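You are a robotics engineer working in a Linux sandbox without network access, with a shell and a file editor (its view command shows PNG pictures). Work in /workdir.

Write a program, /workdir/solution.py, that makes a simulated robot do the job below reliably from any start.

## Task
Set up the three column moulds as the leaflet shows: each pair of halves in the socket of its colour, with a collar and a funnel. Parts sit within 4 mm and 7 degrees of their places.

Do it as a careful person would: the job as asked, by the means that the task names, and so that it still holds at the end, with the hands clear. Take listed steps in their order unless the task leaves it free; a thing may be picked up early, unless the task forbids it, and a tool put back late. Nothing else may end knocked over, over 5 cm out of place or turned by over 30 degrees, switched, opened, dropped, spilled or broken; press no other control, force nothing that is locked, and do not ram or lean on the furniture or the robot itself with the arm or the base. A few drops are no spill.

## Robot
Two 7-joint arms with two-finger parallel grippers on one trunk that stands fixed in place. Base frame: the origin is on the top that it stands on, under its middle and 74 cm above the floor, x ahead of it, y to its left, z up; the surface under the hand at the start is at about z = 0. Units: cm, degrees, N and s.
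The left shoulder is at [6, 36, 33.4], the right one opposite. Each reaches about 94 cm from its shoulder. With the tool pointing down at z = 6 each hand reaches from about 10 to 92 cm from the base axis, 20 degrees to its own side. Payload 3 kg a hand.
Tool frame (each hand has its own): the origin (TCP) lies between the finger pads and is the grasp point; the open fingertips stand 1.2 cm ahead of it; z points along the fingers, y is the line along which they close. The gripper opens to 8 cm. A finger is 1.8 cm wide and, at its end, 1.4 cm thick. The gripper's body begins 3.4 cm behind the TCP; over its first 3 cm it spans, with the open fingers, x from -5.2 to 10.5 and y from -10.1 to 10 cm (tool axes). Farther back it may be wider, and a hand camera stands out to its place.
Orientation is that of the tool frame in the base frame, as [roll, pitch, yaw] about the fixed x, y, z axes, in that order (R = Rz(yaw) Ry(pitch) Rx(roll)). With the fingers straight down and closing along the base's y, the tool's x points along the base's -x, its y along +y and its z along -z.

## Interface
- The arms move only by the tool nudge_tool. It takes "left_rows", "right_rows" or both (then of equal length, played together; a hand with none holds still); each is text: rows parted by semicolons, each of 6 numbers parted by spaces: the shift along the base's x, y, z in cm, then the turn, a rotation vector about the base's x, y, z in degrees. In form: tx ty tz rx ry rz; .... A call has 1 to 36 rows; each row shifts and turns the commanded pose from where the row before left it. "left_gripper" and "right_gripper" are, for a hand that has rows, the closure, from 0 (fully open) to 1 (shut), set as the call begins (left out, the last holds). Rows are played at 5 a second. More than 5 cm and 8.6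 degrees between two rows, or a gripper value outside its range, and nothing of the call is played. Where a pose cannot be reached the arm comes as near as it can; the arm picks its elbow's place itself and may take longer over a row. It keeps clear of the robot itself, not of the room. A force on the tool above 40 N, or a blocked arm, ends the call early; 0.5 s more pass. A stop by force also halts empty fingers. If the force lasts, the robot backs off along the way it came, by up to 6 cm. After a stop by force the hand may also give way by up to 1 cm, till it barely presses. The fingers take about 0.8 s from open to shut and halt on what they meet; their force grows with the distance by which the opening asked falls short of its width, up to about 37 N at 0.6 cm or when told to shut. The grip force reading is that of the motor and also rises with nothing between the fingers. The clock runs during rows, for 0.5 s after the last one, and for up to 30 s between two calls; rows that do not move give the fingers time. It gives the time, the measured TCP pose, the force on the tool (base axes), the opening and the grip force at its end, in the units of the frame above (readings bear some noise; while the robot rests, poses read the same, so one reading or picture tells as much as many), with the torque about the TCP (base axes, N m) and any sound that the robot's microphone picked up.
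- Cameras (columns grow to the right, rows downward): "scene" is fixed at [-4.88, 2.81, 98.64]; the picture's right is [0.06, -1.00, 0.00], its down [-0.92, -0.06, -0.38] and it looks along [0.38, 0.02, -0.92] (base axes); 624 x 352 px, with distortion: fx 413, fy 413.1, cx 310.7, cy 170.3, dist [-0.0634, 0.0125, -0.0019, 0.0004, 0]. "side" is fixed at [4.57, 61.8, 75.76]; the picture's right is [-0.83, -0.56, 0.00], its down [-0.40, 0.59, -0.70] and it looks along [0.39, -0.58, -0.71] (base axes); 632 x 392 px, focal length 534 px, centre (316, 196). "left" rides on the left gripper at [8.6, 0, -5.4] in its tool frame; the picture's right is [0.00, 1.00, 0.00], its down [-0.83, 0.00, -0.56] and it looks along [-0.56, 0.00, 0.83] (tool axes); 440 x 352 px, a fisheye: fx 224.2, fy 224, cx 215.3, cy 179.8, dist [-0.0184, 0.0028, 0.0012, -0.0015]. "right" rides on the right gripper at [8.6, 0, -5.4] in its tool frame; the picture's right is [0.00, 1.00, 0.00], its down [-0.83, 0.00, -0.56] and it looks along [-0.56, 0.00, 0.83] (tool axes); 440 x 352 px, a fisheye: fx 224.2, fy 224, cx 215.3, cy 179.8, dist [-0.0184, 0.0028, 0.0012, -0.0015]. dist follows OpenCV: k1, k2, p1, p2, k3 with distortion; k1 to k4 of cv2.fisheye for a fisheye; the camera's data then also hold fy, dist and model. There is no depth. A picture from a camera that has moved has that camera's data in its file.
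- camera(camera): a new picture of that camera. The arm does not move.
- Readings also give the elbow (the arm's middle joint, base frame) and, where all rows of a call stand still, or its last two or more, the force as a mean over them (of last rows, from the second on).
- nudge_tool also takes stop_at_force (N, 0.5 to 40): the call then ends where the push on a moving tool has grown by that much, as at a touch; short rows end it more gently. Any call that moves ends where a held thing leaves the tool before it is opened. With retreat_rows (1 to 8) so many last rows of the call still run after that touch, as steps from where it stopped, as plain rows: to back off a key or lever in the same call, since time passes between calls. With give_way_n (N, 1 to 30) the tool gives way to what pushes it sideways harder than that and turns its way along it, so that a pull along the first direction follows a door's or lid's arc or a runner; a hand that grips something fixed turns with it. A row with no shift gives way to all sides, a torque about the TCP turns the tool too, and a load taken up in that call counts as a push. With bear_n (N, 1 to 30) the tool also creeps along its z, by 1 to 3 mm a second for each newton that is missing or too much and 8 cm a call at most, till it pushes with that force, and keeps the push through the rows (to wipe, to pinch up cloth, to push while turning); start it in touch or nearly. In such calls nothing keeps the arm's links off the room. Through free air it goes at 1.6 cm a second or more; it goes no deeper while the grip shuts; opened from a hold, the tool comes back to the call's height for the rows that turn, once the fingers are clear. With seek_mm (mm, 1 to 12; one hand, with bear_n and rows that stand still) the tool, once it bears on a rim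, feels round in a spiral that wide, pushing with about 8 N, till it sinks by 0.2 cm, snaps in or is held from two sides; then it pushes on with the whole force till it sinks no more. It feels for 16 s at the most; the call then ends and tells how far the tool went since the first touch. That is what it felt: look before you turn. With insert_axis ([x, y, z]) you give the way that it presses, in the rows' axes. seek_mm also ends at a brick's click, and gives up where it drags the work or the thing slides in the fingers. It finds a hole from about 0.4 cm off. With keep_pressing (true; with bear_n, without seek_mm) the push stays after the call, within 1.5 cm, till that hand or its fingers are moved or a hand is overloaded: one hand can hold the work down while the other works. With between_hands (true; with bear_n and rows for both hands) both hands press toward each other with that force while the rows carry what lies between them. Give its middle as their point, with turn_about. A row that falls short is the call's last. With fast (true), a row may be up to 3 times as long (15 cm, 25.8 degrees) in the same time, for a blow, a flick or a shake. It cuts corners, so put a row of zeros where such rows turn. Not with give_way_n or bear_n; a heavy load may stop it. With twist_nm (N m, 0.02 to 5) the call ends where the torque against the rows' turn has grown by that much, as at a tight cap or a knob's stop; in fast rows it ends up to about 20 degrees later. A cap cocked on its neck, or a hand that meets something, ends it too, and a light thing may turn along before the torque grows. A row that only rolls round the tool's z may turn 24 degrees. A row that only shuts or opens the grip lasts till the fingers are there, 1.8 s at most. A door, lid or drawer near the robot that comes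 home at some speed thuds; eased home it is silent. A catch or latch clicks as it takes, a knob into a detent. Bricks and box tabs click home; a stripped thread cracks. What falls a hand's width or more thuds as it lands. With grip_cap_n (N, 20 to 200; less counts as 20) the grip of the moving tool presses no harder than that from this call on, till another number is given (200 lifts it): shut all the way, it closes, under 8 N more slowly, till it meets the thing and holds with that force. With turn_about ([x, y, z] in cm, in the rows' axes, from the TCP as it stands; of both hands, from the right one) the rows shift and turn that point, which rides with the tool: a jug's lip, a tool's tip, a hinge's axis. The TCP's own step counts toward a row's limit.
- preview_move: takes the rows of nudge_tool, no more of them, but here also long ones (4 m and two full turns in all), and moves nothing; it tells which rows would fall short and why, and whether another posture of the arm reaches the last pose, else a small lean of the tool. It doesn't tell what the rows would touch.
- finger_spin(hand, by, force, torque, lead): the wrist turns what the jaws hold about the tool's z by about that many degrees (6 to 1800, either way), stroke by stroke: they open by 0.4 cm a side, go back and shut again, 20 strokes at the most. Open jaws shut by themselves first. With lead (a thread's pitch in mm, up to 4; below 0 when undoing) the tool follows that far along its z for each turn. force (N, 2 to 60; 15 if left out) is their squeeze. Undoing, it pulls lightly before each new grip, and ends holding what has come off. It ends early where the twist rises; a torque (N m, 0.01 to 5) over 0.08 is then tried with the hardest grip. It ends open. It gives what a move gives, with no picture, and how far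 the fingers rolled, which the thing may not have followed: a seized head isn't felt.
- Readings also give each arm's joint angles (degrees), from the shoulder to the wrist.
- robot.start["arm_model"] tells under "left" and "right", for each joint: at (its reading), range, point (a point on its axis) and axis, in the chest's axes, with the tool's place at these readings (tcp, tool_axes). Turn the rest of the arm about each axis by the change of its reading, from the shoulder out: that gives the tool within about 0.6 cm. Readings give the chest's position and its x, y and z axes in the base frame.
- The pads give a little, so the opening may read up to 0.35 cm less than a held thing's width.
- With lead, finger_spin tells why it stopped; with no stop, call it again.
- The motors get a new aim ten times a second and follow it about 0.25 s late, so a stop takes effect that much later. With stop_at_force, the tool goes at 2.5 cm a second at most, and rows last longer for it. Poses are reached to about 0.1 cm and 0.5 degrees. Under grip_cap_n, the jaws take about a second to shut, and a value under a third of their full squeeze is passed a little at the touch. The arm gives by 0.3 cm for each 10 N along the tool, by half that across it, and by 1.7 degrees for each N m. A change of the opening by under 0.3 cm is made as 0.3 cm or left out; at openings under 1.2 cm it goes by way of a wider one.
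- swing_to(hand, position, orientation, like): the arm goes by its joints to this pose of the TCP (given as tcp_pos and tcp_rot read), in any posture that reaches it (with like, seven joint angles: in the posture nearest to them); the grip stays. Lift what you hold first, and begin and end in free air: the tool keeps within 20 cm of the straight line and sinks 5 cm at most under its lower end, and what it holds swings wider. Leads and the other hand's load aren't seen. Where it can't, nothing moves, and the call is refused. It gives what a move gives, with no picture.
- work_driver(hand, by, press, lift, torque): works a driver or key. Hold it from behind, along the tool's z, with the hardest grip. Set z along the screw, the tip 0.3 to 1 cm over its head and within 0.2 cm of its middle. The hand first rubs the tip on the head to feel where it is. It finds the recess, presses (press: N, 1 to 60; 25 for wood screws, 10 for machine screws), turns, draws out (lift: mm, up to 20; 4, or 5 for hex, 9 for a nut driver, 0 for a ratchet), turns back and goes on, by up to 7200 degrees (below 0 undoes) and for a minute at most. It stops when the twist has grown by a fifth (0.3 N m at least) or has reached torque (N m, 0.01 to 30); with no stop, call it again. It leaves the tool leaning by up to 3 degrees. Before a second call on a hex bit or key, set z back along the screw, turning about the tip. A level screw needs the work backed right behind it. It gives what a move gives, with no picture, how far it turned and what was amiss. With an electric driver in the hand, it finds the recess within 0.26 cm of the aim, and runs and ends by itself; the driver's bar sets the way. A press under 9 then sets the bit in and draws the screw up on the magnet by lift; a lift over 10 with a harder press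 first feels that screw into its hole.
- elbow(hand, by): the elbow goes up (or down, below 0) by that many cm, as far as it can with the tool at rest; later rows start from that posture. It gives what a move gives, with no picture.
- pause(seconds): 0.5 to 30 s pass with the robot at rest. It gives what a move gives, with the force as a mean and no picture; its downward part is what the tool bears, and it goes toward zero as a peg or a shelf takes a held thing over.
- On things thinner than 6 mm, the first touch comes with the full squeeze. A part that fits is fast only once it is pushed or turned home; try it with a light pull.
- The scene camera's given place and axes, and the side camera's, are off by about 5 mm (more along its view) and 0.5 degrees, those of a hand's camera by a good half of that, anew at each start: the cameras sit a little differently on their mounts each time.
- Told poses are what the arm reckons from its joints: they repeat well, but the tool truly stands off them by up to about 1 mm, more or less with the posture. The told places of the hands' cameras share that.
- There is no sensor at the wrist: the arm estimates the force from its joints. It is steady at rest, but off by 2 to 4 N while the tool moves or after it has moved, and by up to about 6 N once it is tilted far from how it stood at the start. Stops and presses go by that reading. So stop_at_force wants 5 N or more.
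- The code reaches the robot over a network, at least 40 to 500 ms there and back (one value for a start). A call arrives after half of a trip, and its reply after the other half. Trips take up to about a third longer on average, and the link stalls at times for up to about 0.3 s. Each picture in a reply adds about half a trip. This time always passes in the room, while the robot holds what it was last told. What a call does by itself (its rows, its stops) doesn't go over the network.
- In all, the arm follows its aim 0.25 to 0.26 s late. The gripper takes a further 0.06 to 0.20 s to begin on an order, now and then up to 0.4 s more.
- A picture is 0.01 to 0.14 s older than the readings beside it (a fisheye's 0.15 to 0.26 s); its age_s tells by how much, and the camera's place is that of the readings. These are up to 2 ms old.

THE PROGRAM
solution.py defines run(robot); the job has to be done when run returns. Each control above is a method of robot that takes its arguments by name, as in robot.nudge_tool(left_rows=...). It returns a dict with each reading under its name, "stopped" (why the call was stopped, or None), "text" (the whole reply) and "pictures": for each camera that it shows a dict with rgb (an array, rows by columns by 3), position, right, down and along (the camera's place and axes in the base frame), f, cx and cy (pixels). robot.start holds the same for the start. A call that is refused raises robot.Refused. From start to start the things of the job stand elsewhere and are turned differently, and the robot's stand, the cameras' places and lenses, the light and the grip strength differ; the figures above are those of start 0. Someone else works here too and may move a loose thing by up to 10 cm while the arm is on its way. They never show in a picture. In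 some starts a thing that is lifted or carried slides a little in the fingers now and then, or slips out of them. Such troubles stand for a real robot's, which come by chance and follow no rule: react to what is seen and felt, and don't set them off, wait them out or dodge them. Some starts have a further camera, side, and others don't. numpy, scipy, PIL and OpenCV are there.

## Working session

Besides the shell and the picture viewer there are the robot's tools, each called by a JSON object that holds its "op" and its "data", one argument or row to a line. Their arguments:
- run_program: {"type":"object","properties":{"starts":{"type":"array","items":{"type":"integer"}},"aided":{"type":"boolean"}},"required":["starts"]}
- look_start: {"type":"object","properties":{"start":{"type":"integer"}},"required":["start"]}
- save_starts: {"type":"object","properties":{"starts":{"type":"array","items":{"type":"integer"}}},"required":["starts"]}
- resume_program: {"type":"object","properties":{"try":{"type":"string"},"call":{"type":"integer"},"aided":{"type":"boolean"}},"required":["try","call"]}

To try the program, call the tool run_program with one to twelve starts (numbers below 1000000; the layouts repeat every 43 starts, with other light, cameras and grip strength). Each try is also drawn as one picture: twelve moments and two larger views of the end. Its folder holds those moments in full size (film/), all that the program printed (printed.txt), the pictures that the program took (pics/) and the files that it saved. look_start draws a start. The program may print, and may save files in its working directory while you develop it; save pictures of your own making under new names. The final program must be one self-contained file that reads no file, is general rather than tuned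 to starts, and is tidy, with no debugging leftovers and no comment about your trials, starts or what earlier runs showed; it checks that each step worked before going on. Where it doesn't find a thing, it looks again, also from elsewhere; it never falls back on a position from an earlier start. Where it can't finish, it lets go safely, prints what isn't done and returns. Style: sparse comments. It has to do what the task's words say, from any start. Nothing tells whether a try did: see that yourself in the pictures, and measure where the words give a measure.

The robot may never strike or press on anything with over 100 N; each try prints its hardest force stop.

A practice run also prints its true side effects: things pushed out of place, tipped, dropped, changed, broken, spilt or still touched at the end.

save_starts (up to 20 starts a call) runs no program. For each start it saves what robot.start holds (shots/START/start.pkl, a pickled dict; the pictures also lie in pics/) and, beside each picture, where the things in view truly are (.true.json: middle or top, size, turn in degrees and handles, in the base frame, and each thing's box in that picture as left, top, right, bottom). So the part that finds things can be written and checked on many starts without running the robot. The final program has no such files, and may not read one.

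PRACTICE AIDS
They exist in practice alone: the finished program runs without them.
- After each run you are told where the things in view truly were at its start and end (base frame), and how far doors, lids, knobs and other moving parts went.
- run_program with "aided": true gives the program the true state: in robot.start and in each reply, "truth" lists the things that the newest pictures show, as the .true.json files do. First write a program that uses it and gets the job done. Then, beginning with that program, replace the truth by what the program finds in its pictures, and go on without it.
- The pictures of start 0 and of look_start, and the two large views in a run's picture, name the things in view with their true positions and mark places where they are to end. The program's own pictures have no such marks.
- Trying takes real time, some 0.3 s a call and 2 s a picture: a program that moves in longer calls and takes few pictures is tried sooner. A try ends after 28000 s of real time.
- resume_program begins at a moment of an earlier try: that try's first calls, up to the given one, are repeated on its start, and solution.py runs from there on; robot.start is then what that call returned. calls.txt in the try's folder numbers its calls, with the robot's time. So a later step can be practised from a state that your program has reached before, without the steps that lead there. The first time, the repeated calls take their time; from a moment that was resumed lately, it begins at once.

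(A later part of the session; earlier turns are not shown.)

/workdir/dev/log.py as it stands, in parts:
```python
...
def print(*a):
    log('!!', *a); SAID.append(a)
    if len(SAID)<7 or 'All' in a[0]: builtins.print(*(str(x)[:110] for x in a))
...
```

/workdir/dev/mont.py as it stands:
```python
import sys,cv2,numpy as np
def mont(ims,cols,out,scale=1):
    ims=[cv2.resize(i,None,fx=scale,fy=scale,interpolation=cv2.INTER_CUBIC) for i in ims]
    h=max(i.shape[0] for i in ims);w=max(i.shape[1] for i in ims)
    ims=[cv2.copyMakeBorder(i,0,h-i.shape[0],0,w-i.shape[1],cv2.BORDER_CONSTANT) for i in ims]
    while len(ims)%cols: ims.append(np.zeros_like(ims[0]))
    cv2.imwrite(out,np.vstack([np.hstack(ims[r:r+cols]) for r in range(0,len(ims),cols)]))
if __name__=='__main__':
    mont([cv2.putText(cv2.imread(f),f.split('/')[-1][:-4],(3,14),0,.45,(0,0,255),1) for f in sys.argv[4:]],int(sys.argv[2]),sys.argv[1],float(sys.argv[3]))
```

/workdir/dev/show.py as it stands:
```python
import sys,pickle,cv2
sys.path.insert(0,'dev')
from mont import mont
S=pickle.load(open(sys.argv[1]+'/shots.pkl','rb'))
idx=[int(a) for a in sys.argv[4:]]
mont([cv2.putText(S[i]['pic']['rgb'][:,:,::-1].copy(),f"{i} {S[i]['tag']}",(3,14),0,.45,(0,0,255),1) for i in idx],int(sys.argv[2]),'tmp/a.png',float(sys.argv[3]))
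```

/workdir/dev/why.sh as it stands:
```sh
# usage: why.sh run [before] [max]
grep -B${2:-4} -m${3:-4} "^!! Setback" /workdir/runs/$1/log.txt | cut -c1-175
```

{"op": "run_program", "data": {
  "starts": [223,226,232,235,236,237],
  "aided": true
}}

```text
start 223: the program ran to its end; ended at 929 s after 513 calls; force stops 0; side effects: none; picture: runs/027_start223/film.png
truly, at the start (base frame, cm): column stand middle [29.2, 10.8, 1.7], turned -25.0 degrees; green column half middle [26.9, 41.1, 6.3], turned -90.0 degrees; green column half middle [32.5, 33.9, 6.3], turned -90.0 degrees; column collar middle [27.7, -11.1, 2.4], turned -85.0 degrees; pouring funnel middle [28.4, -18.5, 2.6], turned 95.0 degrees; yellow column half middle [26.9, 33.9, 6.3], turned 90.0 degrees; yellow column half middle [38.1, 41.1, 6.3], turned -90.0 degrees; column collar middle [34.3, -10.5, 2.4], turned -85.0 degrees; pouring funnel middle [35.0, -17.9, 2.6], turned 95.0 degrees; purple column half middle [32.5, 41.1, 6.3], turned 90.0 degrees; purple column half middle [38.1, 33.9, 6.3], turned 90.0 degrees; column collar middle [40.9, -9.9, 2.4], turned -85.0 degrees; pouring funnel middle [41.6, -17.3, 2.6], turned 95.0 degrees; column mould leaflet middle [58.5, 11.3, 13.3], turned -84.0 degrees; shell holder middle [32.5, 37.5, 1.4], turned -90.0 degrees; pink face cloth middle [36.0, 64.4, 1.8], its own corners [[33.5, 66.0, 0.3], [23.4, 63.6, 0.5], [27.4, 61.9, 2.3], [43.0, 56.6, 0.3]], 36% lying open
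truly, at the end (base frame, cm): column stand middle [29.2, 10.8, 1.7], turned -25.0 degrees; green column half middle [21.1, 13.6, 6.7], turned 154.0 degrees; green column half middle [21.9, 15.2, 6.7], turned -26.0 degrees; column collar middle [36.8, 7.1, 11.2], turned 155.0 degrees; pouring funnel middle [36.9, 7.1, 13.2], turned 101.0 degrees; yellow column half middle [29.6, 11.6, 6.7], turned -25.0 degrees; yellow column half middle [28.8, 10.0, 6.7], turned 155.0 degrees; column collar middle [29.2, 10.8, 11.2], turned -25.0 degrees; pouring funnel middle [21.5, 14.4, 13.2], turned 103.0 degrees; purple column half middle [36.5, 6.3, 6.7], turned 155.0 degrees; purple column half middle [37.2, 8.0, 6.7], turned -25.0 degrees; column collar middle [21.5, 14.4, 11.2], turned -26.0 degrees; pouring funnel middle [29.2, 10.8, 13.2], turned 101.0 degrees; pink face cloth middle [36.0, 64.4, 1.8], its own corners [[33.5, 66.0, 0.3], [23.4, 63.6, 0.5], [27.4, 61.9, 2.3], [43.0, 56.6, 0.3]], 36% lying open
All three moulds are set up.

start 226: the program ran to its end; ended at 969 s after 605 calls; force stops 0; side effects: none; picture: runs/027_start226/film.png
truly, at the start (base frame, cm): column stand middle [26.2, -8.2, 1.7], turned -174.0 degrees; green column half middle [26.9, 26.1, 6.3], turned -90.0 degrees; green column half middle [32.5, 18.9, 6.3], turned -90.0 degrees; column collar middle [26.9, -24.4, 2.4], turned -89.0 degrees; pouring funnel middle [27.0, -31.8, 2.6], turned 91.0 degrees; yellow column half middle [26.9, 18.9, 6.3], turned 90.0 degrees; yellow column half middle [38.1, 26.1, 6.3], turned -90.0 degrees; column collar middle [33.5, -24.3, 2.4], turned -89.0 degrees; pouring funnel middle [33.6, -31.7, 2.6], turned 91.0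 degrees; purple column half middle [32.5, 26.1, 6.3], turned 90.0 degrees; purple column half middle [38.1, 18.9, 6.3], turned 90.0 degrees; column collar middle [40.1, -24.1, 2.4], turned -89.0 degrees; pouring funnel middle [40.2, -31.5, 2.6], turned 91.0 degrees; shell holder middle [32.5, 22.5, 1.4], turned -90.0 degrees; column mould leaflet middle [57.4, -6.1, 13.3], turned -95.0 degrees; ball of twine middle [68.0, 44.0, 3.5], turned 120.0 degrees
truly, at the end (base frame, cm): column stand middle [26.2, -8.3, 1.7], turned -174.0 degrees; green column half middle [34.8, -8.3, 6.7], turned -174.0 degrees; green column half middle [34.6, -6.4, 6.7], turned 6.0 degrees; column collar middle [34.7, -7.3, 11.2], turned -174.0 degrees; pouring funnel middle [17.7, -9.2, 13.2], turned 107.0 degrees; yellow column half middle [26.3, -9.1, 6.7], turned -174.0 degrees; yellow column half middle [26.1, -7.3, 6.7], turned 6.0 degrees; column collar middle [26.2, -8.2, 11.2], turned 7.0 degrees; pouring funnel middle [34.8, -7.4, 13.2], turned 103.0 degrees; purple column half middle [17.8, -10.0, 6.7], turned -174.0 degrees; purple column half middle [17.6, -8.3, 6.7], turned 6.0 degrees; column collar middle [17.8, -9.1, 11.2], turned -173.0 degrees; pouring funnel middle [26.2, -8.2, 13.2], turned 78.0 degrees
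Setback: the left hand did not get there: stopped in row 4 (left hand): the held thing left the tool; the comm
All three moulds are set up.

start 232: the program ran to its end; ended at 875 s after 523 calls; force stops 0; side effects: none; picture: runs/027_start232/film.png
truly, at the start (base frame, cm): column stand middle [25.6, 13.4, 1.7], turned -8.0 degrees; green column half middle [26.9, 36.1, 6.3], turned -90.0 degrees; green column half middle [32.5, 28.9, 6.3], turned -90.0 degrees; column collar middle [26.3, -12.4, 2.4], turned -65.0 degrees; pouring funnel middle [27.2, -21.3, 2.6], turned 89.0 degrees; yellow column half middle [26.9, 28.9, 6.3], turned 90.0 degrees; yellow column half middle [38.1, 36.1, 6.3], turned -90.0 degrees; column collar middle [34.0, -14.1, 2.4], turned -91.0 degrees; pouring funnel middle [33.8, -21.5, 2.6], turned 89.0 degrees; purple column half middle [32.5, 36.1, 6.3], turned 90.0 degrees; purple column half middle [38.1, 28.9, 6.3], turned 90.0 degrees; column collar middle [43.1, -13.5, 2.4], turned -77.0 degrees; pouring funnel middle [40.4, -21.7, 2.6], turned 89.0 degrees; column mould leaflet middle [58.7, 8.4, 13.3], turned -86.0 degrees; ball of twine middle [68.0, 54.0, 3.5], turned 120.0 degrees; funnel holder middle [33.9, -17.7, 0.8], turned -91.0 degrees
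truly, at the end (base frame, cm): column stand middle [25.6, 13.4, 1.7], turned -8.0 degrees; green column half middle [17.0, 13.6, 6.7], turned 172.0 degrees; green column half middle [17.3, 15.4, 6.7], turned -8.0 degrees; column collar middle [34.1, 12.2, 11.2], turned -8.0 degrees; pouring funnel middle [34.0, 12.1, 13.2], turned 88.0 degrees; yellow column half middle [25.4, 12.6, 6.7], turned 172.0 degrees; yellow column half middle [25.7, 14.3, 6.7], turned -8.0 degrees; column collar middle [25.6, 13.5, 11.2], turned -8.0 degrees; pouring funnel middle [25.6, 13.4, 13.2], turned -146.0 degrees; purple column half middle [34.1, 13.2, 6.7], turned -8.0 degrees; purple column half middle [33.9, 11.4, 6.7], turned 172.0 degrees; column collar middle [17.2, 14.5, 11.2], turned -8.0 degrees; pouring funnel middle [17.1, 14.5, 13.2], turned 90.0 degrees
All three moulds are set up.

start 235: the program ran to its end; ended at 1895 s after 927 calls; force stops 0; side effects: none; picture: runs/027_start235/film.png
truly, at the start (base frame, cm): column stand middle [21.8, -2.4, 1.7], turned 16.0 degrees; green column half middle [21.9, 31.1, 6.3], turned -90.0 degrees; green column half middle [27.5, 23.9, 6.3], turned -90.0 degrees; column collar middle [21.9, -19.9, 2.4], turned -90.0 degrees; pouring funnel middle [18.3, -32.7, 2.3], turned -159.0 degrees; yellow column half middle [21.9, 23.9, 6.3], turned 90.0 degrees; yellow column half middle [33.1, 31.1, 6.3], turned -90.0 degrees; column collar middle [28.5, -19.9, 2.4], turned -90.0 degrees; pouring funnel middle [28.5, -27.3, 2.6], turned 90.0 degrees; purple column half middle [27.5, 31.1, 6.3], turned 90.0 degrees; purple column half middle [33.1, 23.9, 6.3], turned 90.0 degrees; column collar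 middle [35.1, -19.9, 2.4], turned -90.0 degrees; pouring funnel middle [35.1, -27.3, 2.6], turned 90.0 degrees; masking tape middle [61.5, -44.0, 1.3], turned 90.0 degrees; column mould leaflet middle [51.1, 6.6, 13.3], turned -92.0 degrees; ball of twine middle [63.0, 49.0, 3.5], turned 120.0 degrees
truly, at the end (base frame, cm): column stand middle [21.8, -2.4, 1.7], turned 16.0 degrees; green column half middle [13.4, -3.9, 6.7], turned 17.0 degrees; green column half middle [13.9, -5.7, 6.7], turned -163.0 degrees; column collar middle [21.8, -2.4, 11.2], turned -164.0 degrees; pouring funnel middle [62.2, -30.0, 2.3], turned -6.0 degrees; yellow column half middle [21.6, -1.5, 6.7], turned 16.0 degrees; yellow column half middle [22.1, -3.3, 6.7], turned -164.0 degrees; column collar middle [30.0, 0.0, 11.2], turned -163.0 degrees; pouring funnel middle [21.8, -2.5, 13.2], turned 83.0 degrees; purple column half middle [29.7, 0.9, 6.7], turned 17.0 degrees; purple column half middle [30.2, -0.9, 6.7], turned -163.0 degrees; column collar middle [13.7, -4.7, 11.2], turned -163.0 degrees; pouring funnel middle [13.6, -4.8, 13.2], turned 67.0 degrees
Setback: the funnel is not where it was
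Setback: the funnel is not where it was
Setback: the left hand did not get there: stopped in row 3 (left hand): the held thing left the tool; the comm
Setback: the right arm was stopped: stopped (right hand): the held thing left the tool; the commanded pose is 
Setback: the fingers did not shut on the funnel
Setback: the fingers did not shut on the funnel

start 236: the program ran to its end; ended at 990 s after 531 calls; force stops 0; side effects: none; picture: runs/027_start236/film.png
truly, at the start (base frame, cm): column stand middle [27.2, 0.5, 1.7], turned -166.0 degrees; green column half middle [26.9, 26.1, 6.3], turned -90.0 degrees; green column half middle [32.5, 18.9, 6.3], turned -90.0 degrees; column collar middle [26.3, -25.0, 2.4], turned -89.0 degrees; pouring funnel middle [26.5, -32.4, 2.6], turned 91.0 degrees; yellow column half middle [26.9, 18.9, 6.3], turned 90.0 degrees; yellow column half middle [38.1, 26.1, 6.3], turned -90.0 degrees; column collar middle [32.9, -24.8, 2.4], turned -89.0 degrees; pouring funnel middle [33.1, -32.2, 2.6], turned 91.0 degrees; purple column half middle [32.5, 26.1, 6.3], turned 90.0 degrees; purple column half middle [38.1, 18.9, 6.3], turned 90.0 degrees; column collar middle [39.5, -24.7, 2.4], turned -89.0 degrees; pouring funnel middle [39.7, -32.1, 2.6], turned 91.0 degrees; column mould leaflet middle [56.0, -6.7, 13.3], turned -94.0 degrees; funnel holder middle [33.0, -28.4, 0.8], turned -89.0 degrees; ball of twine middle [68.0, 44.0, 3.5], turned 120.0 degrees
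truly, at the end (base frame, cm): column stand middle [27.2, 0.5, 1.7], turned -166.0 degrees; green column half middle [35.7, 1.6, 6.7], turned -166.0 degrees; green column half middle [35.2, 3.4, 6.7], turned 14.0 degrees; column collar middle [27.3, 0.5, 11.2], turned -166.0 degrees; pouring funnel middle [18.9, -1.7, 13.2], turned 103.0 degrees; yellow column half middle [27.0, 1.4, 6.7], turned 14.0 degrees; yellow column half middle [27.5, -0.4, 6.7], turned -166.0 degrees; column collar middle [35.4, 2.5, 11.2], turned -166.0 degrees; pouring funnel middle [35.6, 2.4, 13.2], turned 104.0 degrees; purple column half middle [19.2, -2.5, 6.7], turned -166.0 degrees; purple column half middle [18.8, -0.7, 6.7], turned 14.0 degrees; column collar middle [19.0, -1.6, 11.2], turned 14.0 degrees; pouring funnel middle [27.3, 0.5, 13.2], turned 101.0 degrees
All three moulds are set up.

start 237: the program ran to its end; ended at 936 s after 582 calls; force stops 0; side effects: none; picture: runs/027_start237/film.png
truly, at the start (base frame, cm): column stand middle [24.3, 14.9, 1.7], turned -24.0 degrees; green column half middle [21.9, 41.1, 6.3], turned -90.0 degrees; green column half middle [27.5, 33.9, 6.3], turned -90.0 degrees; column collar middle [22.2, -10.4, 2.4], turned -85.0 degrees; pouring funnel middle [22.9, -17.8, 2.6], turned 95.0 degrees; yellow column half middle [21.9, 33.9, 6.3], turned 90.0 degrees; yellow column half middle [33.1, 41.1, 6.3], turned -90.0 degrees; column collar middle [28.8, -9.9, 2.4], turned -85.0 degrees; pouring funnel middle [29.4, -17.2, 2.6], turned 95.0 degrees; purple column half middle [27.5, 41.1, 6.3], turned 90.0 degrees; purple column half middle [33.1, 33.9, 6.3], turned 90.0 degrees; column collar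 middle [35.9, -8.2, 2.4], turned -56.0 degrees; pouring funnel middle [36.0, -16.7, 2.6], turned 95.0 degrees; column mould leaflet middle [53.4, 11.3, 13.3], turned -95.0 degrees; shell holder middle [27.5, 37.5, 1.4], turned -90.0 degrees; ball of twine middle [63.0, 59.0, 3.5], turned 120.0 degrees
truly, at the end (base frame, cm): column stand middle [24.3, 14.9, 1.7], turned -24.0 degrees; green column half middle [16.1, 17.5, 6.7], turned 156.0 degrees; green column half middle [16.9, 19.1, 6.7], turned -24.0 degrees; column collar middle [32.0, 11.3, 11.2], turned -24.0 degrees; pouring funnel middle [32.0, 11.3, 13.2], turned 96.0 degrees; yellow column half middle [23.9, 14.0, 6.7], turned 156.0 degrees; yellow column half middle [24.6, 15.7, 6.7], turned -24.0 degrees; column collar middle [16.5, 18.3, 11.2], turned -24.0 degrees; pouring funnel middle [24.4, 14.9, 13.2], turned 91.0 degrees; purple column half middle [31.6, 10.6, 6.7], turned 156.0 degrees; purple column half middle [32.4, 12.2, 6.7], turned -24.0 degrees; column collar middle [24.3, 14.8, 11.2], turned -24.0 degrees; pouring funnel middle [16.5, 18.4, 13.2], turned 117.0 degrees; pink face cloth middle [31.0, 64.4, 1.8], its own corners [[28.5, 66.0, 0.3], [18.4, 63.6, 0.5], [22.4, 61.9, 2.3], [38.0, 56.6, 0.3]], 36% lying open
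Setback: the left hand did not get there: it fell short
Setback: the yellow half did not stay where it was put
All three moulds are set up.
```

```bash
cd /workdir && grep -n "^PICK ('funnel\|^GOAL\|^!!\|^UPDATE\|grip 0 \|funnel.*FAILED\|held funnel" runs/027_start235/log.txt | awk -F: '$1>395' | cut -c1-165 | head -60; grep "^      funnel" runs/027_start235/log.txt | awk '$0!~/(green|yellow)/' | cut -c1-70| uniq -c | tail -12
```

```text
405:PICK ('funnel', 'green') left funnel [ 35.07 -27.26   2.6 ] yaw 4.4 tilt 0.0 s0.67  w 4.65 at [0.  0.  1.7] lean 0.0 0.0 1.1s
412:  grip 0 [35.16, -27.24, 4.47] F[0.1, -0.7, 2.9] gap 4.51 margin 50  19.8
414:    held funnel [ 35.15 -27.23  16.9 ] yaw 4.0 tilt 0.5 s0.57  grasp [ 0.04 -0.01  1.9 ] ERR [ 0.05 -0.03 -0.  ] y0.0 true tilt 0
416:GOAL green [13.66 -4.82 13.21] tilt 0.0 lean 2.0 0.3s
418:    held funnel [13.58 -4.81 18.46] yaw -13.7 tilt 0.7 s0.64  grasp [ 0.16 -0.01  1.96] ERR [-0.02 -0.01 -0.04] y0.0 true tilt 0
425:    held funnel [13.7  -4.81 16.92] yaw -13.7 tilt 0.2 s0.63  grasp [ 0.16 -0.01  1.96] ERR [ 0.   -0.01  0.02] y0.0 true tilt 0
432:    held funnel [13.64 -4.85 15.11] yaw -13.2 tilt 0.3 s0.64  grasp [ 0.16 -0.01  1.96] ERR [ 0.04 -0.05  0.01] y0.0 true tilt 0
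444:PICK ('funnel', 'yellow') left funnel [ 28.44 -27.28   2.6 ] yaw 18.9 tilt 0.0 s0.63  w 4.65 at [0.  0.  1.7] lean 0.0 0.0 0.4s
451:  grip 0 [28.51, -27.26, 4.3] F[0.2, 1.3, 2.1] gap 4.44 margin 51  19.7
453:    held funnel [ 28.49 -27.22  20.69] yaw 23.8 tilt 0.4 s0.59  grasp [-0.   -0.01  1.74] ERR [-0.01 -0.02 -0.01] y0.0 true tilt 0
455:GOAL yellow [21.82 -2.46 13.21] tilt 0.0 lean 0.0 0.0s
457:    held funnel [21.92 -2.43 20.65] yaw 16.6 tilt 0.5 s0.61  grasp [-0.04 -0.02  1.72] ERR [0.12 0.07 0.05] y0.0 true tilt 0
464:    held funnel [21.85 -2.31 16.99] yaw 15.8 tilt 0.2 s0.63  grasp [-0.04 -0.02  1.72] ERR [ 0.05  0.09 -0.01] y0.0 true tilt 1
471:    held funnel [21.88 -2.38 15.04] yaw 15.8 tilt 0.2 s0.62  grasp [-0.04 -0.02  1.72] ERR [0.08 0.02 0.04] y0.0 true tilt 1
483:PICK ('funnel', 'purple') left funnel [ 18.26 -32.65   2.25] yaw -7.4 tilt 0.0 s0.63  w 4.65 at [0.  0.  1.7] lean 30.0 30.0 0.6s
488:!! Setback: the funnel is not where it was
492:UPDATE 1 views 0s missing {} hints [] 
510:PICK ('funnel', 'purple') left funnel [ 18.34 -32.62   2.25] yaw -7.3 tilt 0.0 s0.58  w 4.65 at [0.  0.  1.7] lean 30.0 30.0 0.6s
514:!! Setback: the funnel is not where it was
518:UPDATE 1 views 0s missing {('funnel', None): 1} hints [] 
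542:UPDATE 4 views 3s missing {} hints [] 
560:PICK ('funnel', 'purple') left funnel [ 24.19 -34.92   1.71] yaw 134.1 tilt 64.7 s0.77  w 4.573157885074021 at [-1.39 -0.03  1.21] lean 85.0 20.0 53.7s
567:  grip 0 [23.82, -34.46, 3.88] F[1.4, -0.4, 0.6] gap 4.24 margin 18  19.7
578:!! Setback: the left hand did not get there: stopped in row 3 (left hand): the held thing left the tool; the commanded pose is now the measured one
585:UPDATE 2 views 0s missing {} hints [] 
603:PICK ('funnel', 'purple') left funnel [ 23.93 -34.81   1.73] yaw 139.0 tilt 61.5 s0.82  w 4.578364881683644 at [-1.61 -0.03  2.01] lean 81.0 20.0 57.5s
610:  grip 0 [22.97, -34.17, 4.56] F[0.8, -1.0, 1.5] gap 3.93 margin 20  19.5
612:    held funnel [ 23.75 -34.62  19.87] yaw 136.8 tilt 69.5 s0.62  grasp [-2.29 -0.02  1.82] ERR [ 0.05 -0.02 -0.33] y0.0 true tilt 73
614:GOAL None [ 44.   -34.     1.85] tilt 64.0 lean 26.0 12.9s
616:    held funnel [ 43.95 -34.07  20.7 ] yaw -62.6 tilt 67.4 s0.63  grasp [-2.03 -0.05  1.46] ERR [-0.05  0.03  0.1 ] y0.0 true tilt 67
623:PICK ('funnel', 'purple') right funnel [ 43.8  -34.1    2.02] yaw -60.1 tilt 61.0 s0.74  w 4.65 at [0.  0.  1.7] lean 20.0 41.0 0.2s
630:  grip 0 [44.33, -35.33, 2.7] F[0.1, -1.1, -0.2] gap 4.54 margin 35  19.2
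632:    held funnel [ 43.73 -34.12  20.28] yaw -61.5 tilt 61.3 s0.69  grasp [-0.09 -0.04  1.62] ERR [ 0.03 -0.02  0.08] y0.0 true tilt 61
634:GOAL purple [30.   -0.08 13.2 ] tilt 0.0 lean 21.0 0.0s
635:!! Setback: the right arm was stopped: stopped (right hand): the held thing left the tool; the commanded pose is now the measured one
645:UPDATE 3 views 2s missing {} hints [] 
663:PICK ('funnel', 'purple') right funnel [ 60.45 -29.1    1.87] yaw -82.5 tilt 64.7 s0.44  w 4.416959458383964 at [-0.91 -1.64  0.78] lean 78.0 35.0 15.8s
670:  grip 0 [58.82, -29.64, 3.03] F[0.7, -0.5, -1.4] gap 0.0 margin 13  15.7
672:!! Setback: the fingers did not shut on the funnel
682:UPDATE 3 views 0s missing {} hints [] 
700:PICK ('funnel', 'purple') right funnel [ 60.45 -29.1    1.87] yaw -82.5 tilt 64.7 s-0.54  w 4.416959458383964 at [-0.91 -1.64  0.78] lean 78.0 35.0 16.1s
707:  grip 0 [58.84, -29.56, 2.94] F[0.3, 1.6, -1.5] gap 0.0 margin 13  16.0
709:!! Setback: the fingers did not shut on the funnel
719:UPDATE 3 views 0s missing {} hints [] 
737:PICK ('funnel', 'purple') left funnel [ 60.45 -29.1    1.87] yaw -82.5 tilt 64.7 s-0.56  w 4.416959458383964 at [-0.91 -1.64  0.78] lean 78.0 35.0 15.8s
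744:  grip 0 [58.92, -29.62, 2.97] F[0.8, 0.0, 0.2] gap 0.0 margin 19  14.1
746:!! Setback: the fingers did not shut on the funnel
756:UPDATE 3 views 0s missing {} hints [] 
774:PICK ('funnel', 'purple') left funnel [ 60.45 -29.1    1.87] yaw -82.5 tilt 64.7 s-0.55  w 4.416959458383964 at [-0.91 -1.64  0.78] lean 78.0 35.0 17.1s
781:  grip 0 [58.83, -29.63, 3.05] F[1.3, -0.2, 2.0] gap 0.0 margin 19  15.3
783:!! Setback: the fingers did not shut on the funnel
793:UPDATE 3 views 0s missing {} hints [] 
811:PICK ('funnel', 'purple') right funnel [ 60.45 -29.1    1.87] yaw -82.5 tilt 64.7 s-0.54  w 4.416959458383964 at [-0.91 -1.64  0.78] lean 78.0 35.0 16.4s
812:!! Setback: no clear way for the right arm
818:UPDATE 3 views 0s missing {} hints [] 
836:PICK ('funnel', 'purple') right funnel [ 60.45 -29.1    1.87] yaw -82.5 tilt 64.7 s-0.54  w 4.416959458383964 at [-0.91 -1.64  0.78] lean 78.0 35.0 18.3s
837:!! Setback: no clear way for the right arm
843:UPDATE 3 views 0s missing {} hints [] 
861:PICK ('funnel', 'purple') left funnel [ 60.45 -29.1    1.87] yaw -82.5 tilt 64.7 s-0.54  w 4.416959458383964 at [-0.91 -1.64  0.78] lean 78.0 35.0 18.0s
868:  grip 0 [58.82, -29.66, 3.04] F[1.8, 1.1, 2.4] gap 0.0 margin 19  15.7
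      1       funnel [ 18.34 -32.62   2.25] yaw -7.3 tilt 0.0 s0.58 
      1       funnel [ 24.19 -34.92   1.71] yaw 134.1 tilt 64.7 s0.77 
      1       funnel [ 23.93 -34.81   1.73] yaw 139.0 tilt 61.5 s0.82 
      1       funnel [ 60.45 -29.1    1.87] yaw -82.5 tilt 64.7 s0.44 
      1       funnel [ 60.45 -29.1    1.87] yaw -82.5 tilt 64.7 s-0.54 
      1       funnel [ 60.45 -29.1    1.87] yaw -82.5 tilt 64.7 s-0.56 
      1       funnel [ 60.45 -29.1    1.87] yaw -82.5 tilt 64.7 s-0.55 
      3       funnel [ 60.45 -29.1    1.87] yaw -82.5 tilt 64.7 s-0.54 
      1       funnel [ 60.45 -29.1    1.87] yaw -82.5 tilt 64.7 s-0.56 
      2       funnel [ 60.45 -29.1    1.87] yaw -82.5 tilt 64.7 s-0.57 
      4       funnel [ 60.45 -29.1    1.87] yaw -82.5 tilt 64.7 s-0.56 
      1       funnel [ 60.45 -29.1    1.87] yaw -82.5 tilt 64.7 s-0.54 
```

```bash
cd /workdir && L=runs/027_start235/log.txt; sed -n '483,491p;510,517p;560,569p;630,644p;663,671p' $L | cut -c1-165; python dev/show.py runs/027_start235 4 1.1 $(sed -n '485p;487p;512p;632,640p;665,668p' $L | grep shot | awk '{print $2}')
```

```text
PICK ('funnel', 'purple') left funnel [ 18.26 -32.65   2.25] yaw -7.4 tilt 0.0 s0.63  w 4.65 at [0.  0.  1.7] lean 30.0 30.0 0.6s
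  grip 5.7 [18.2, -32.63, 22.36] F[-0.3, 1.8, -0.3] gap 5.74 margin 62  0.0
  shot 107 pick_up<work t729.7 left [18.19, -32.63, 22.35] gap 5.74
    follow 1  funnel [ 18.34 -32.62   2.25] yaw -7.3 tilt 0.0 s0.58  ERR [ 0.04  0.08 -0.05] y0.0 true tilt 0
  shot 108 pick_up<work t733.8 left [18.35, -32.67, 6.95] gap 5.74
!! Setback: the funnel is not where it was
state 23
  grip 8 [22.98, -32.68, 29.97] F[0.0, 0.5, -1.4] gap 8.0 margin 48  0.1
  shot 109 scan<survey t740.9 left [22.98, -32.68, 29.97] gap 8.0
PICK ('funnel', 'purple') left funnel [ 18.34 -32.62   2.25] yaw -7.3 tilt 0.0 s0.58  w 4.65 at [0.  0.  1.7] lean 30.0 30.0 0.6s
  grip 5.7 [18.33, -32.63, 22.34] F[1.2, 0.3, -0.1] gap 5.7 margin 62  0.1
  shot 110 pick_up<work t747.2 left [18.33, -32.63, 22.34] gap 5.7
    follow 1 FAILED funnel [ 18.34 -32.62   2.25] yaw -7.3 tilt 0.0 s0.00  ERR [-5.86  2.28  0.45] y0.0 true tilt 64
!! Setback: the funnel is not where it was
state 25
  grip 8 [23.04, -32.64, 29.97] F[-0.3, 0.5, -0.8] gap 8.0 margin 48  0.0
  shot 111 scan<survey t753.0 left [23.04, -32.64, 29.97] gap 8.0
PICK ('funnel', 'purple') left funnel [ 24.19 -34.92   1.71] yaw 134.1 tilt 64.7 s0.77  w 4.573157885074021 at [-1.39 -0.03  1.21] lean 85.0 20.0 53.7s
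  grip 5.473157885074022 [23.81, -34.56, 22.08] F[0.8, 1.8, 1.2] gap 5.5 margin 11  0.0
  shot 115 pick_up<work t806.5 left [23.81, -34.56, 22.08] gap 5.5
    follow 1  funnel [ 24.18 -34.92   1.88] yaw 132.4 tilt 63.6 s0.72  ERR [-0.02 -0.02  0.08] y0.0 true tilt 64
  shot 116 pick_up<work t810.2 left [23.81, -34.62, 7.47] gap 5.5
    follow 2  funnel [ 24.1  -34.82   2.11] yaw 141.2 tilt 63.8 s0.67  ERR [-0.1   0.08  0.31] y0.0 true tilt 64
  feel [23.86, -34.47, 3.91] F[1.1, -0.5, 1.1] gap 5.5 margin 18  left [-0.08  0.01 -0.01]
  grip 0 [23.82, -34.46, 3.88] F[1.4, -0.4, 0.6] gap 4.24 margin 18  19.7
  MOVE FAILED [23.82, -34.44, 6.47] F[0.2, -1.3, -1.2] gap 1.65 margin 20 stopped in row 3 (left hand): the held thing left the tool;  (array([ 0.  , -0.02, -0.09]),
left_tcp_pos: [23.82, -34.44, 6.47]
  grip 0 [44.33, -35.33, 2.7] F[0.1, -1.1, -0.2] gap 4.54 margin 35  19.2
  shot 127 look_at_load<g t951.8 right [44.28, -35.38, 21.13] gap 4.54
    held funnel [ 43.73 -34.12  20.28] yaw -61.5 tilt 61.3 s0.69  grasp [-0.09 -0.04  1.62] ERR [ 0.03 -0.02  0.08] y0.0 true tilt 61
state 31
GOAL purple [30.   -0.08 13.2 ] tilt 0.0 lean 21.0 0.0s
!! Setback: the right arm was stopped: stopped (right hand): the held thing left the tool; the commanded pose is now the measured one
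state 32
  grip 8 [38.47, -32.17, 29.98] F[0.5, -0.4, -2.3] gap 8.0 margin 15  0.1
  shot 128 scan<survey t959.5 right [38.47, -32.17, 29.98] gap 8.0
  shot 129 scan<survey t964.6 right [42.99, -29.56, 30.01] gap 8.0
  shot 130 scan<survey t973.7 right [38.51, -26.97, 29.99] gap 8.0
    follow 3  tray [ 28.49 -23.52  -0.  ] yaw 89.9 tilt 0.0 s0.91  
    follow 3 FAILED funnel [ 43.75 -34.09   1.85] yaw -61.3 tilt 60.9 s0.00  
    track 2  funnel [21.9  -2.44 13.2 ] yaw 16.7 tilt 0.0 s0.52 yellow [  0.71 132.7 ] 
    track 2  collar [30.02  0.02 11.19] yaw -163.3 tilt 0.0 s0.68 purple [  0.61 132.03] 
PICK ('funnel', 'purple') right funnel [ 60.45 -29.1    1.87] yaw -82.5 tilt 64.7 s0.44  w 4.416959458383964 at [-0.91 -1.64  0.78] lean 78.0 35.0 15.8s
  grip 5.316959458383964 [58.88, -29.65, 21.96] F[-0.4, 0.0, -3.0] gap 5.29 margin 32  0.0
  shot 131 pick_up<work t1008.0 right [58.89, -29.65, 21.96] gap 5.29
    follow 1  funnel [ 60.45 -29.1    1.87] yaw -82.5 tilt 64.7 s0.25  
  shot 132 pick_up<work t1011.9 right [58.81, -29.56, 7.42] gap 5.29
    follow 2  funnel [ 60.45 -29.1    1.87] yaw -82.5 tilt 64.7 s0.19  
  feel [58.82, -29.64, 3.03] F[0.6, -0.6, -1.4] gap 5.29 margin 13  left [ 0.05  0.02 -0.01]
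  grip 0 [58.82, -29.64, 3.03] F[0.7, -0.5, -1.4] gap 0.0 margin 13  15.7
  grip 5.316959458383964 [58.82, -29.64, 3.03] F[0.7, -0.4, -1.4] gap 5.29 margin 13  0.1
```

View /workdir/tmp/a.png

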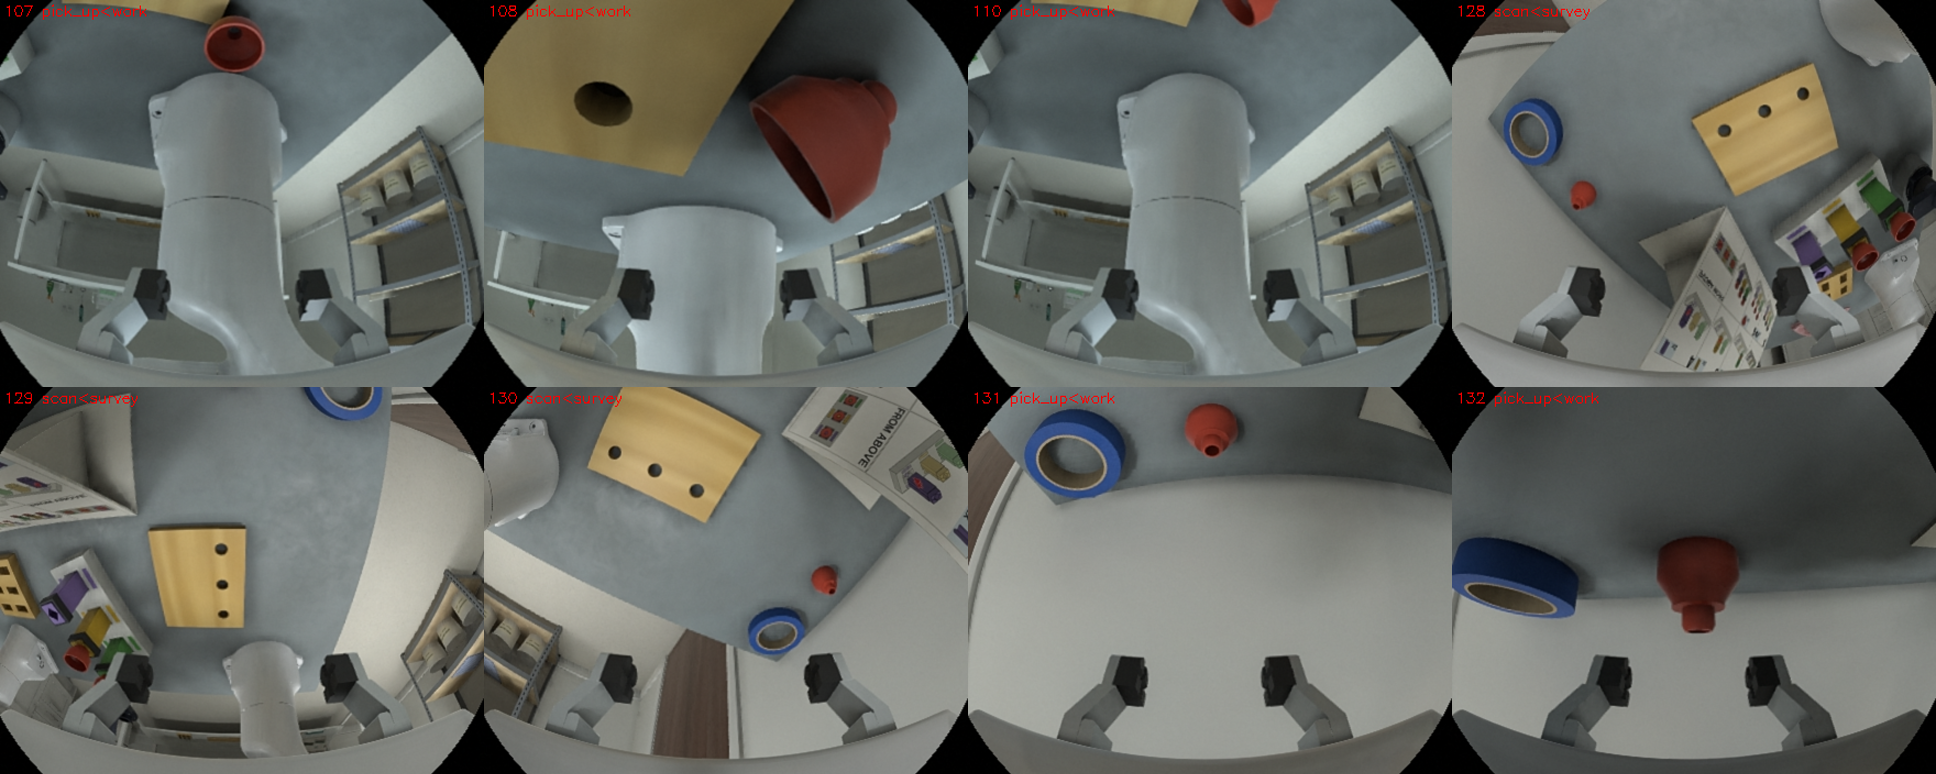

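```bash
cd /workdir && awk '$2>943 && $2<958' runs/027_start235/calls.txt; grep -h "follow" runs/02[0-7]_*/log.txt | grep -v "FAILED\|stand\|tray\|rack\|leaflet" | python -c "
import sys,re
from collections import Counter
c=Counter()
for l in sys.stdin:
    s=float(re.search(r' s(-?[\d.]+)',l).group(1)); k='half' if 'half' in l else 'collar' if 'collar' in l else 'funnel'
    lim={'half':.42,'collar':.55,'funnel':.43}[k]
    c[k,'low' if s<lim-.1 else 'mid' if s<lim else 'ok']+=1
    if s<lim and '60.45' not in l and c['n']<14: c['n']+=1; print(l[4:140].rstrip())
print(c)"; sh dev/why.sh 027_start237 5 2 | cut -c1-150
```

```text
554 945.5 s nudge_tool
555 947.2 s nudge_tool
556 948.5 s nudge_tool
557 950.6 s nudge_tool
558 951.8 s pause
559 952.0 s camera
560 954.3 s swing_to
561 956.4 s swing_to
follow 2  collar [31.89  3.9  11.38] yaw -70.2 tilt 0.4 s0.28 purple ERR [-0.61 -0.2  -0.62] y-0.2 true tilt 28
follow 1  funnel [ 22.55 -19.83   2.07] yaw -64.9 tilt 24.9 s-0.39  ERR [-0.05  0.77 -0.53] y0.0 true tilt 0
follow 2  funnel [ 22.55 -19.83   2.07] yaw -64.9 tilt 24.9 s-0.54  ERR [-0.05  0.77 -0.53] y0.0 true tilt 0
follow 5  yellow half [25.74 14.3   6.69] yaw -8.5 tilt 0.0 s0.41 yellow ERR [ 0.04 -0.   -0.01] y-0.5 true tilt 0
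follow 5  yellow half [25.74 14.3   6.69] yaw -8.6 tilt 0.0 s0.41 yellow ERR [ 0.04 -0.   -0.01] y-0.6 true tilt 0
follow 4  collar [ 26.33 -12.42   2.4 ] yaw 115.5 tilt 0.0 s0.53  ERR [ 0.03 -0.02  0.  ] y0.5 true tilt 0
follow 5  yellow half [25.75 14.3   6.69] yaw -8.6 tilt 0.0 s0.41 yellow ERR [ 0.05 -0.   -0.01] y-0.6 true tilt 0
follow 5  yellow half [25.75 14.3   6.69] yaw -8.6 tilt 0.0 s0.41 yellow ERR [ 0.05 -0.   -0.01] y-0.6 true tilt 0
follow 5  collar [ 26.28 -12.39   2.4 ] yaw 115.4 tilt 0.0 s0.49  ERR [-0.02  0.01  0.  ] y0.4 true tilt 0
follow 5  yellow half [25.75 14.3   6.69] yaw -8.6 tilt 0.0 s0.41 yellow ERR [ 0.05 -0.   -0.01] y-0.6 true tilt 0
follow 5  collar [ 26.28 -12.39   2.4 ] yaw 115.4 tilt 0.0 s0.49  ERR [-0.02  0.01  0.  ] y0.4 true tilt 0
follow 5  purple half [32.52 36.1   6.3 ] yaw 89.6 tilt 0.0 s0.37  ERR [ 0.02 -0.   -0.  ] y-0.4 true tilt 0
follow 5  yellow half [25.74 14.3   6.69] yaw -8.6 tilt 0.0 s0.41 yellow ERR [ 0.04 -0.   -0.01] y-0.6 true tilt 0
follow 5  collar [ 26.28 -12.39   2.4 ] yaw 115.4 tilt 0.0 s0.49  ERR [-0.02  0.01  0.  ] y0.4 true tilt 0
Counter({('half', 'ok'): 987, ('collar', 'ok'): 595, ('funnel', 'ok'): 579, ('funnel', 'low'): 37, ('half', 'mid'): 34, ('funnel', 'mid'): 23, ('collar', 'mid'): 16, 'n': 14, ('collar', 'low'): 8})
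left_moment: [-0.13, -0.22, -0.48]
left_finger_gap: 3.92
left_grasp_force: 36.2
left_joint angles: [135.8, -65.9, -62.3, 118.4, 163.2, -32.8, -176.4]
left_elbow: [30.69, 49.79, 49.8]
!! Setback: the left hand did not get there: it fell short
--
  grip 5.0 [25.22, 16.73, 12.75] F[1.0, -0.2, 0.8] gap 5.02 margin 7  0.1
  shot 59 put_down<work t513.5 left [25.24, 16.74, 14.18] gap 5.02
  shot 60 put_down<work t516.6 left [25.18, 16.81, 26.94] gap 5.02
    follow 2  stand [24.29 14.89  0.01] yaw -24.0 tilt 0.0 s0.83  ERR [-0.01 -0.01  0.  ] y-0.0 true tilt 0
    follow 2  yellow half [24.53 15.42  6.53] yaw -23.9 tilt 2.3 s0.73  ERR [-0.07 -0.28 -0.17] y0.1 true tilt 0
!! Setback: the yellow half did not stay where it was put
```

```bash
cd /workdir && L=runs/027_start237/log.txt; n=$(grep -n -m1 "MOVE FAILED" $L | cut -d: -f1); sed -n "$((n-16)),$((n))p" $L | grep -v "follow\|track\|aim" | cut -c1-330; sed -n 1,224p src/b_arm.py | sed -n '/^def joint_margin/,$p' | head -150
```

```text
state 8
PICK ('half', 'yellow') left yellow half [33.11 41.13  6.3 ] yaw -90.3 tilt 0.0 s0.65  w 4.0 at [0.   0.9  5.54] lean 30.0 30.0 6.9s
  grip 5.0 [34.0, 41.09, 25.89] F[-0.1, 0.7, 0.0] gap 5.05 margin 5  0.1
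  shot 49 pick_up<work t440.5 left [34.0, 41.09, 25.89] gap 5.05
  shot 50 pick_up<work t443.6 left [34.03, 41.13, 14.31] gap 5.05
  feel [34.02, 41.08, 11.86] F[0.8, 0.2, 1.9] gap 5.05 margin 6  left [-0.    0.   -0.02]
  grip 0 [34.02, 41.05, 11.86] F[1.1, 0.4, 1.6] gap 3.94 margin 6  37.3
  shot 51 look_at_load<g t451.9 left [33.97, 41.08, 25.99] gap 3.94
    held yellow half [32.95 41.06 20.2 ] yaw -90.2 tilt 0.3 s0.67  grasp [-0.05  1.04  5.79] ERR [-0.05 -0.04 -0.2 ] y-0.2 true tilt 0
state 9
GOAL yellow [24.67 15.74  6.71] tilt 0.0 lean 30.0 0.0s
  HOP OFF [111.6 -66.  -59.8 138.5 127.9 -32.8 -76.6] [ 59.43 -39.68 -27.99 160.07  60.1   23.75   7.06]
  MOVE FAILED [31.79, -2.4, 49.26] F[1.0, -1.0, -1.5] gap 3.92 margin 0  (array([ -9.97,  15.48, -22.13]), array([ 76.66, -30.85, -41.09])) [ 135.8  -65.9  -62.3  118.4  163.2  -32.8 -176.4] time_s: 461.4
def joint_margin(q):
    stretched = q[..., 3] - 32
    return np.minimum(np.minimum(q - JOINT_LOW, JOINT_HIGH - q).min(-1), stretched)


def postures(hand, T):
    """Postures that put the tool at T, solved in closed form for a range of angles of the last joint."""
    q7 = np.arange(JOINT_LOW[6] + 2, JOINT_HIGH[6], 2.0)
    wrist = np.linalg.inv(ROOT[hand]) @ T @ FLANGE[hand] @ np.linalg.inv(link(6, np.radians(q7)))
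    shoulder = np.einsum("nji,nj->ni", wrist[:, :3, :3], (0, 0, LINKS[0][1]) - wrist[:, :3, 3])
    offset, upper, fore = LINKS[3][0], LINKS[2][1], LINKS[4][1]
    a, b = np.hypot(upper, offset), np.hypot(fore, offset)
    found = []
    with np.errstate(invalid="ignore"):
        t4 = (np.arccos((a * a + b * b - (shoulder ** 2).sum(1)) / (2 * a * b))
              - np.pi - np.arctan2(offset, upper) - np.arctan2(offset, fore))
        across, along = (np.einsum("nji,j->ni", link(3, t4)[:, :3, :3], (-offset, 0, -upper))[:, :2] + (offset, -fore)).T
        for branch in (1, -1):
            t6 = np.arctan2(*shoulder.T[:2]) + branch * np.arccos(along / np.hypot(*shoulder.T[:2]))
            s = np.einsum("nij,nj->ni", link(5, t6)[:, :3, :3], shoulder) * np.sign(across)[:, None]
            t5 = np.arctan2(-s[:, 1], s[:, 0])
            R = wrist[:, :3, :3] @ np.swapaxes((link(3, t4) @ link(4, t5) @ link(5, t6))[:, :3, :3], 1, 2)
            for k in (1, -1):
                t = np.c_[np.arctan2(k * R[:, 1, 2], k * R[:, 0, 2]), k * np.arccos(R[:, 2, 2]),
                          np.arctan2(k * R[:, 2, 1], -k * R[:, 2, 0]), t4, t5, t6]
                found.append(np.c_[((np.degrees(t) - JOINT_ZERO[:6]) * JOINT_SIGN[:6] + 180) % 360 - 180, q7])
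        q = np.vstack(found)
        return q[joint_margin(q) > 0]


def follow(hand, q, T):
    """Brings the postures q to the nearby pose T with the least joint motion."""
    mirror = np.linalg.det(ROOT[hand])
    for _ in range(3):
        frames = link_frames(hand, q)
        axes = frames[:, :, :3, 2] * JOINT_SIGN[:, None] * mirror
        arms = frames[:, 6:, :3, 3] - frames[:, :, :3, 3]
        Jt = np.concatenate([np.cross(axes, arms), 30 * axes], 2)
        shift, turn = difference(frames[:, 6], T)
        error = np.c_[shift, 30 * np.radians(turn)][..., None]
        q = q + np.degrees(Jt @ np.linalg.solve(np.swapaxes(Jt, 1, 2) @ Jt + 0.3 * np.eye(6), error))[..., 0]
    return q, apart(tool_at(hand, q), T)[0] < 0.1


def travel(q0, q1):
    return np.linalg.norm((q1 - q0) * JOINT_WEIGHT, axis=-1)


class Space:
    """What one arm has to keep clear of: itself, the other arm, the tall things, and all that lies below floor."""

    def __init__(self, hand, other_joints, tall, floor):
        self.hand, self.tall, self.floor = hand, tall, floor
        self.other = balls(HANDS[hand == "left"], other_joints)

    def robot_gap(self, B):
        own = ball_gaps(B, B)[:, MAY_MEET].min(1)
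        mast = (point_gap(B, MAST) - BALL_RADIUS + ~LIMB).min(1)
        x, y, z = np.moveaxis(B[:, WRIST], -1, 0)
        zone = np.hypot((np.hypot(x - 6, abs(y) - 36) - PALM_ZONE[0]).clip(0), (z - PALM_ZONE[1]).clip(0))
        other = ball_gaps(B, self.other).min((1, 2)) - 1.5
        return np.min([own, mast, (zone - BALL_RADIUS[WRIST]).min(1) + 1.2, other], 0)

    def room_gap(self, points, radii):
        return (np.minimum(point_gap(points, self.tall), points[..., 2] - self.floor) - radii).min(1)

    def strain(self, q):
        """How awkward the postures are while the hand works low; infinite where they are ruled out."""
        B = balls(self.hand, q)
        margin, robot, room = joint_margin(q), self.robot_gap(B), self.room_gap(B[:, LIMB], BALL_RADIUS[LIMB])
        cost = (np.maximum(12 - margin, 0) ** 2 / 15 + np.maximum(6 - robot, 0) ** 2 / 2
                + np.maximum(6 - room, 0) ** 2 / 3 + np.maximum(abs(q[:, 1]) - 60, 0) / 8
                + (abs(q[:, 2]) + abs(q[:, 4])) / 90)
        return np.where((margin > 1.5) & (robot > 1.2) & (room > 1) & (abs(q[:, 0]) < 115), cost, np.inf)

    def entry(self, path, near):
        """(cost, posture at path[0]) for running along the path, coming from the posture near."""
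        q = postures(self.hand, path[-1])
        if not len(q):
            return np.inf, None
        cost = self.strain(q)
        order = np.argsort(cost + travel(near, q) / 100)
        order = order[np.isfinite(cost[order])]
        order = np.r_[order[:10], order[10::max(len(order) // 20, 1)]]
        q, cost = q[order], cost[order]
        for T in [T for a, b in itertools.pairwise(path[::-1]) for T in line(a, b)]:
            if len(q):
                q, reached = follow(self.hand, q, T)
                cost = np.maximum(cost, np.where(reached, self.strain(q), np.inf))
                q, cost = q[np.isfinite(cost)], cost[np.isfinite(cost)]
        if not len(q):
            return np.inf, None
        cost = cost + travel(near, q) / 100
        return cost.min(), q[cost.argmin()]

    def gaps(self, q, load):
        B, T = balls(self.hand, q), tool_at(self.hand, q)
        robot, room = self.robot_gap(B), self.room_gap(B[:, BALL_LINK > 0], BALL_RADIUS[BALL_LINK > 0])
        if len(load):
            points = apply(T, load)
            room = np.minimum(room, self.room_gap(points, 0))
            for body, radii in ((B[:, BALL_LINK < 5], BALL_RADIUS[BALL_LINK < 5]), (self.other[None], BALL_RADIUS)):
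                spacing = np.linalg.norm(points[:, :, None] - body[:, None], axis=-1) - radii
                robot = np.minimum(robot, spacing.min((1, 2)))
            robot = np.minimum(robot, point_gap(points, MAST).min(1))
        return np.c_[robot, room, joint_margin(q), (T[:, 2, 2] < -0.3) * 9.0]

    def route(self, start, goal, load, rng):
        """Postures to pass, in straight joint moves, from start to goal; load: carried points in tool axes."""
        wanted = np.array([4, 2.5, 2, 1.0])
        ends = np.array([start, goal])
        end_gaps = np.minimum(self.gaps(ends, load) - 0.3, wanted)

        def allowed(q):
            eased = end_gaps[:, None] + (travel(ends[:, None], q)[..., None] - 4).clip(0) / 8
            return (self.gaps(q, load) >= np.minimum(eased.min(0), wanted)).all(1)

        def free(a, b):
            q = np.linspace(a, b, int(travel(a, b) / 2) + 2)
            return allowed(q[::5]).all() and allowed(q).all()

        if free(start, goal):
            return [goal]
        lifted = []
        for q, away in itertools.product(ends, ((0, 0, 3), (2, 0, 2), (-1, 0, 3))):
            T = tool_at(self.hand, q)
            for step in range(1, 7):
                q = follow(self.hand, q[None], displaced(T, np.multiply(away, step)))[0][0]
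                lifted.append(q)
        between = start + rng.random((600, 1)) * (goal - start)
        vias = np.vstack([lifted, between + rng.normal(size=(600, 7)) * rng.uniform(5, 45, (600, 1))])
        vias = vias[allowed(vias)]
        from_start, to_goal = [], []
        for via in vias[np.argsort(travel(start, vias) + travel(goal, vias))][:150]:
            out, back = free(start, via), free(via, goal)
            if out and back:
                return [via, goal]
            for a, b in [(via, b) for b in to_goal[-6:] if out] + [(a, via) for a in from_start[-6:] if back]:
                if free(a, b):
                    return [a, b, goal]
            from_start += [via] * bool(out)
            to_goal += [via] * bool(back)
        return None
```

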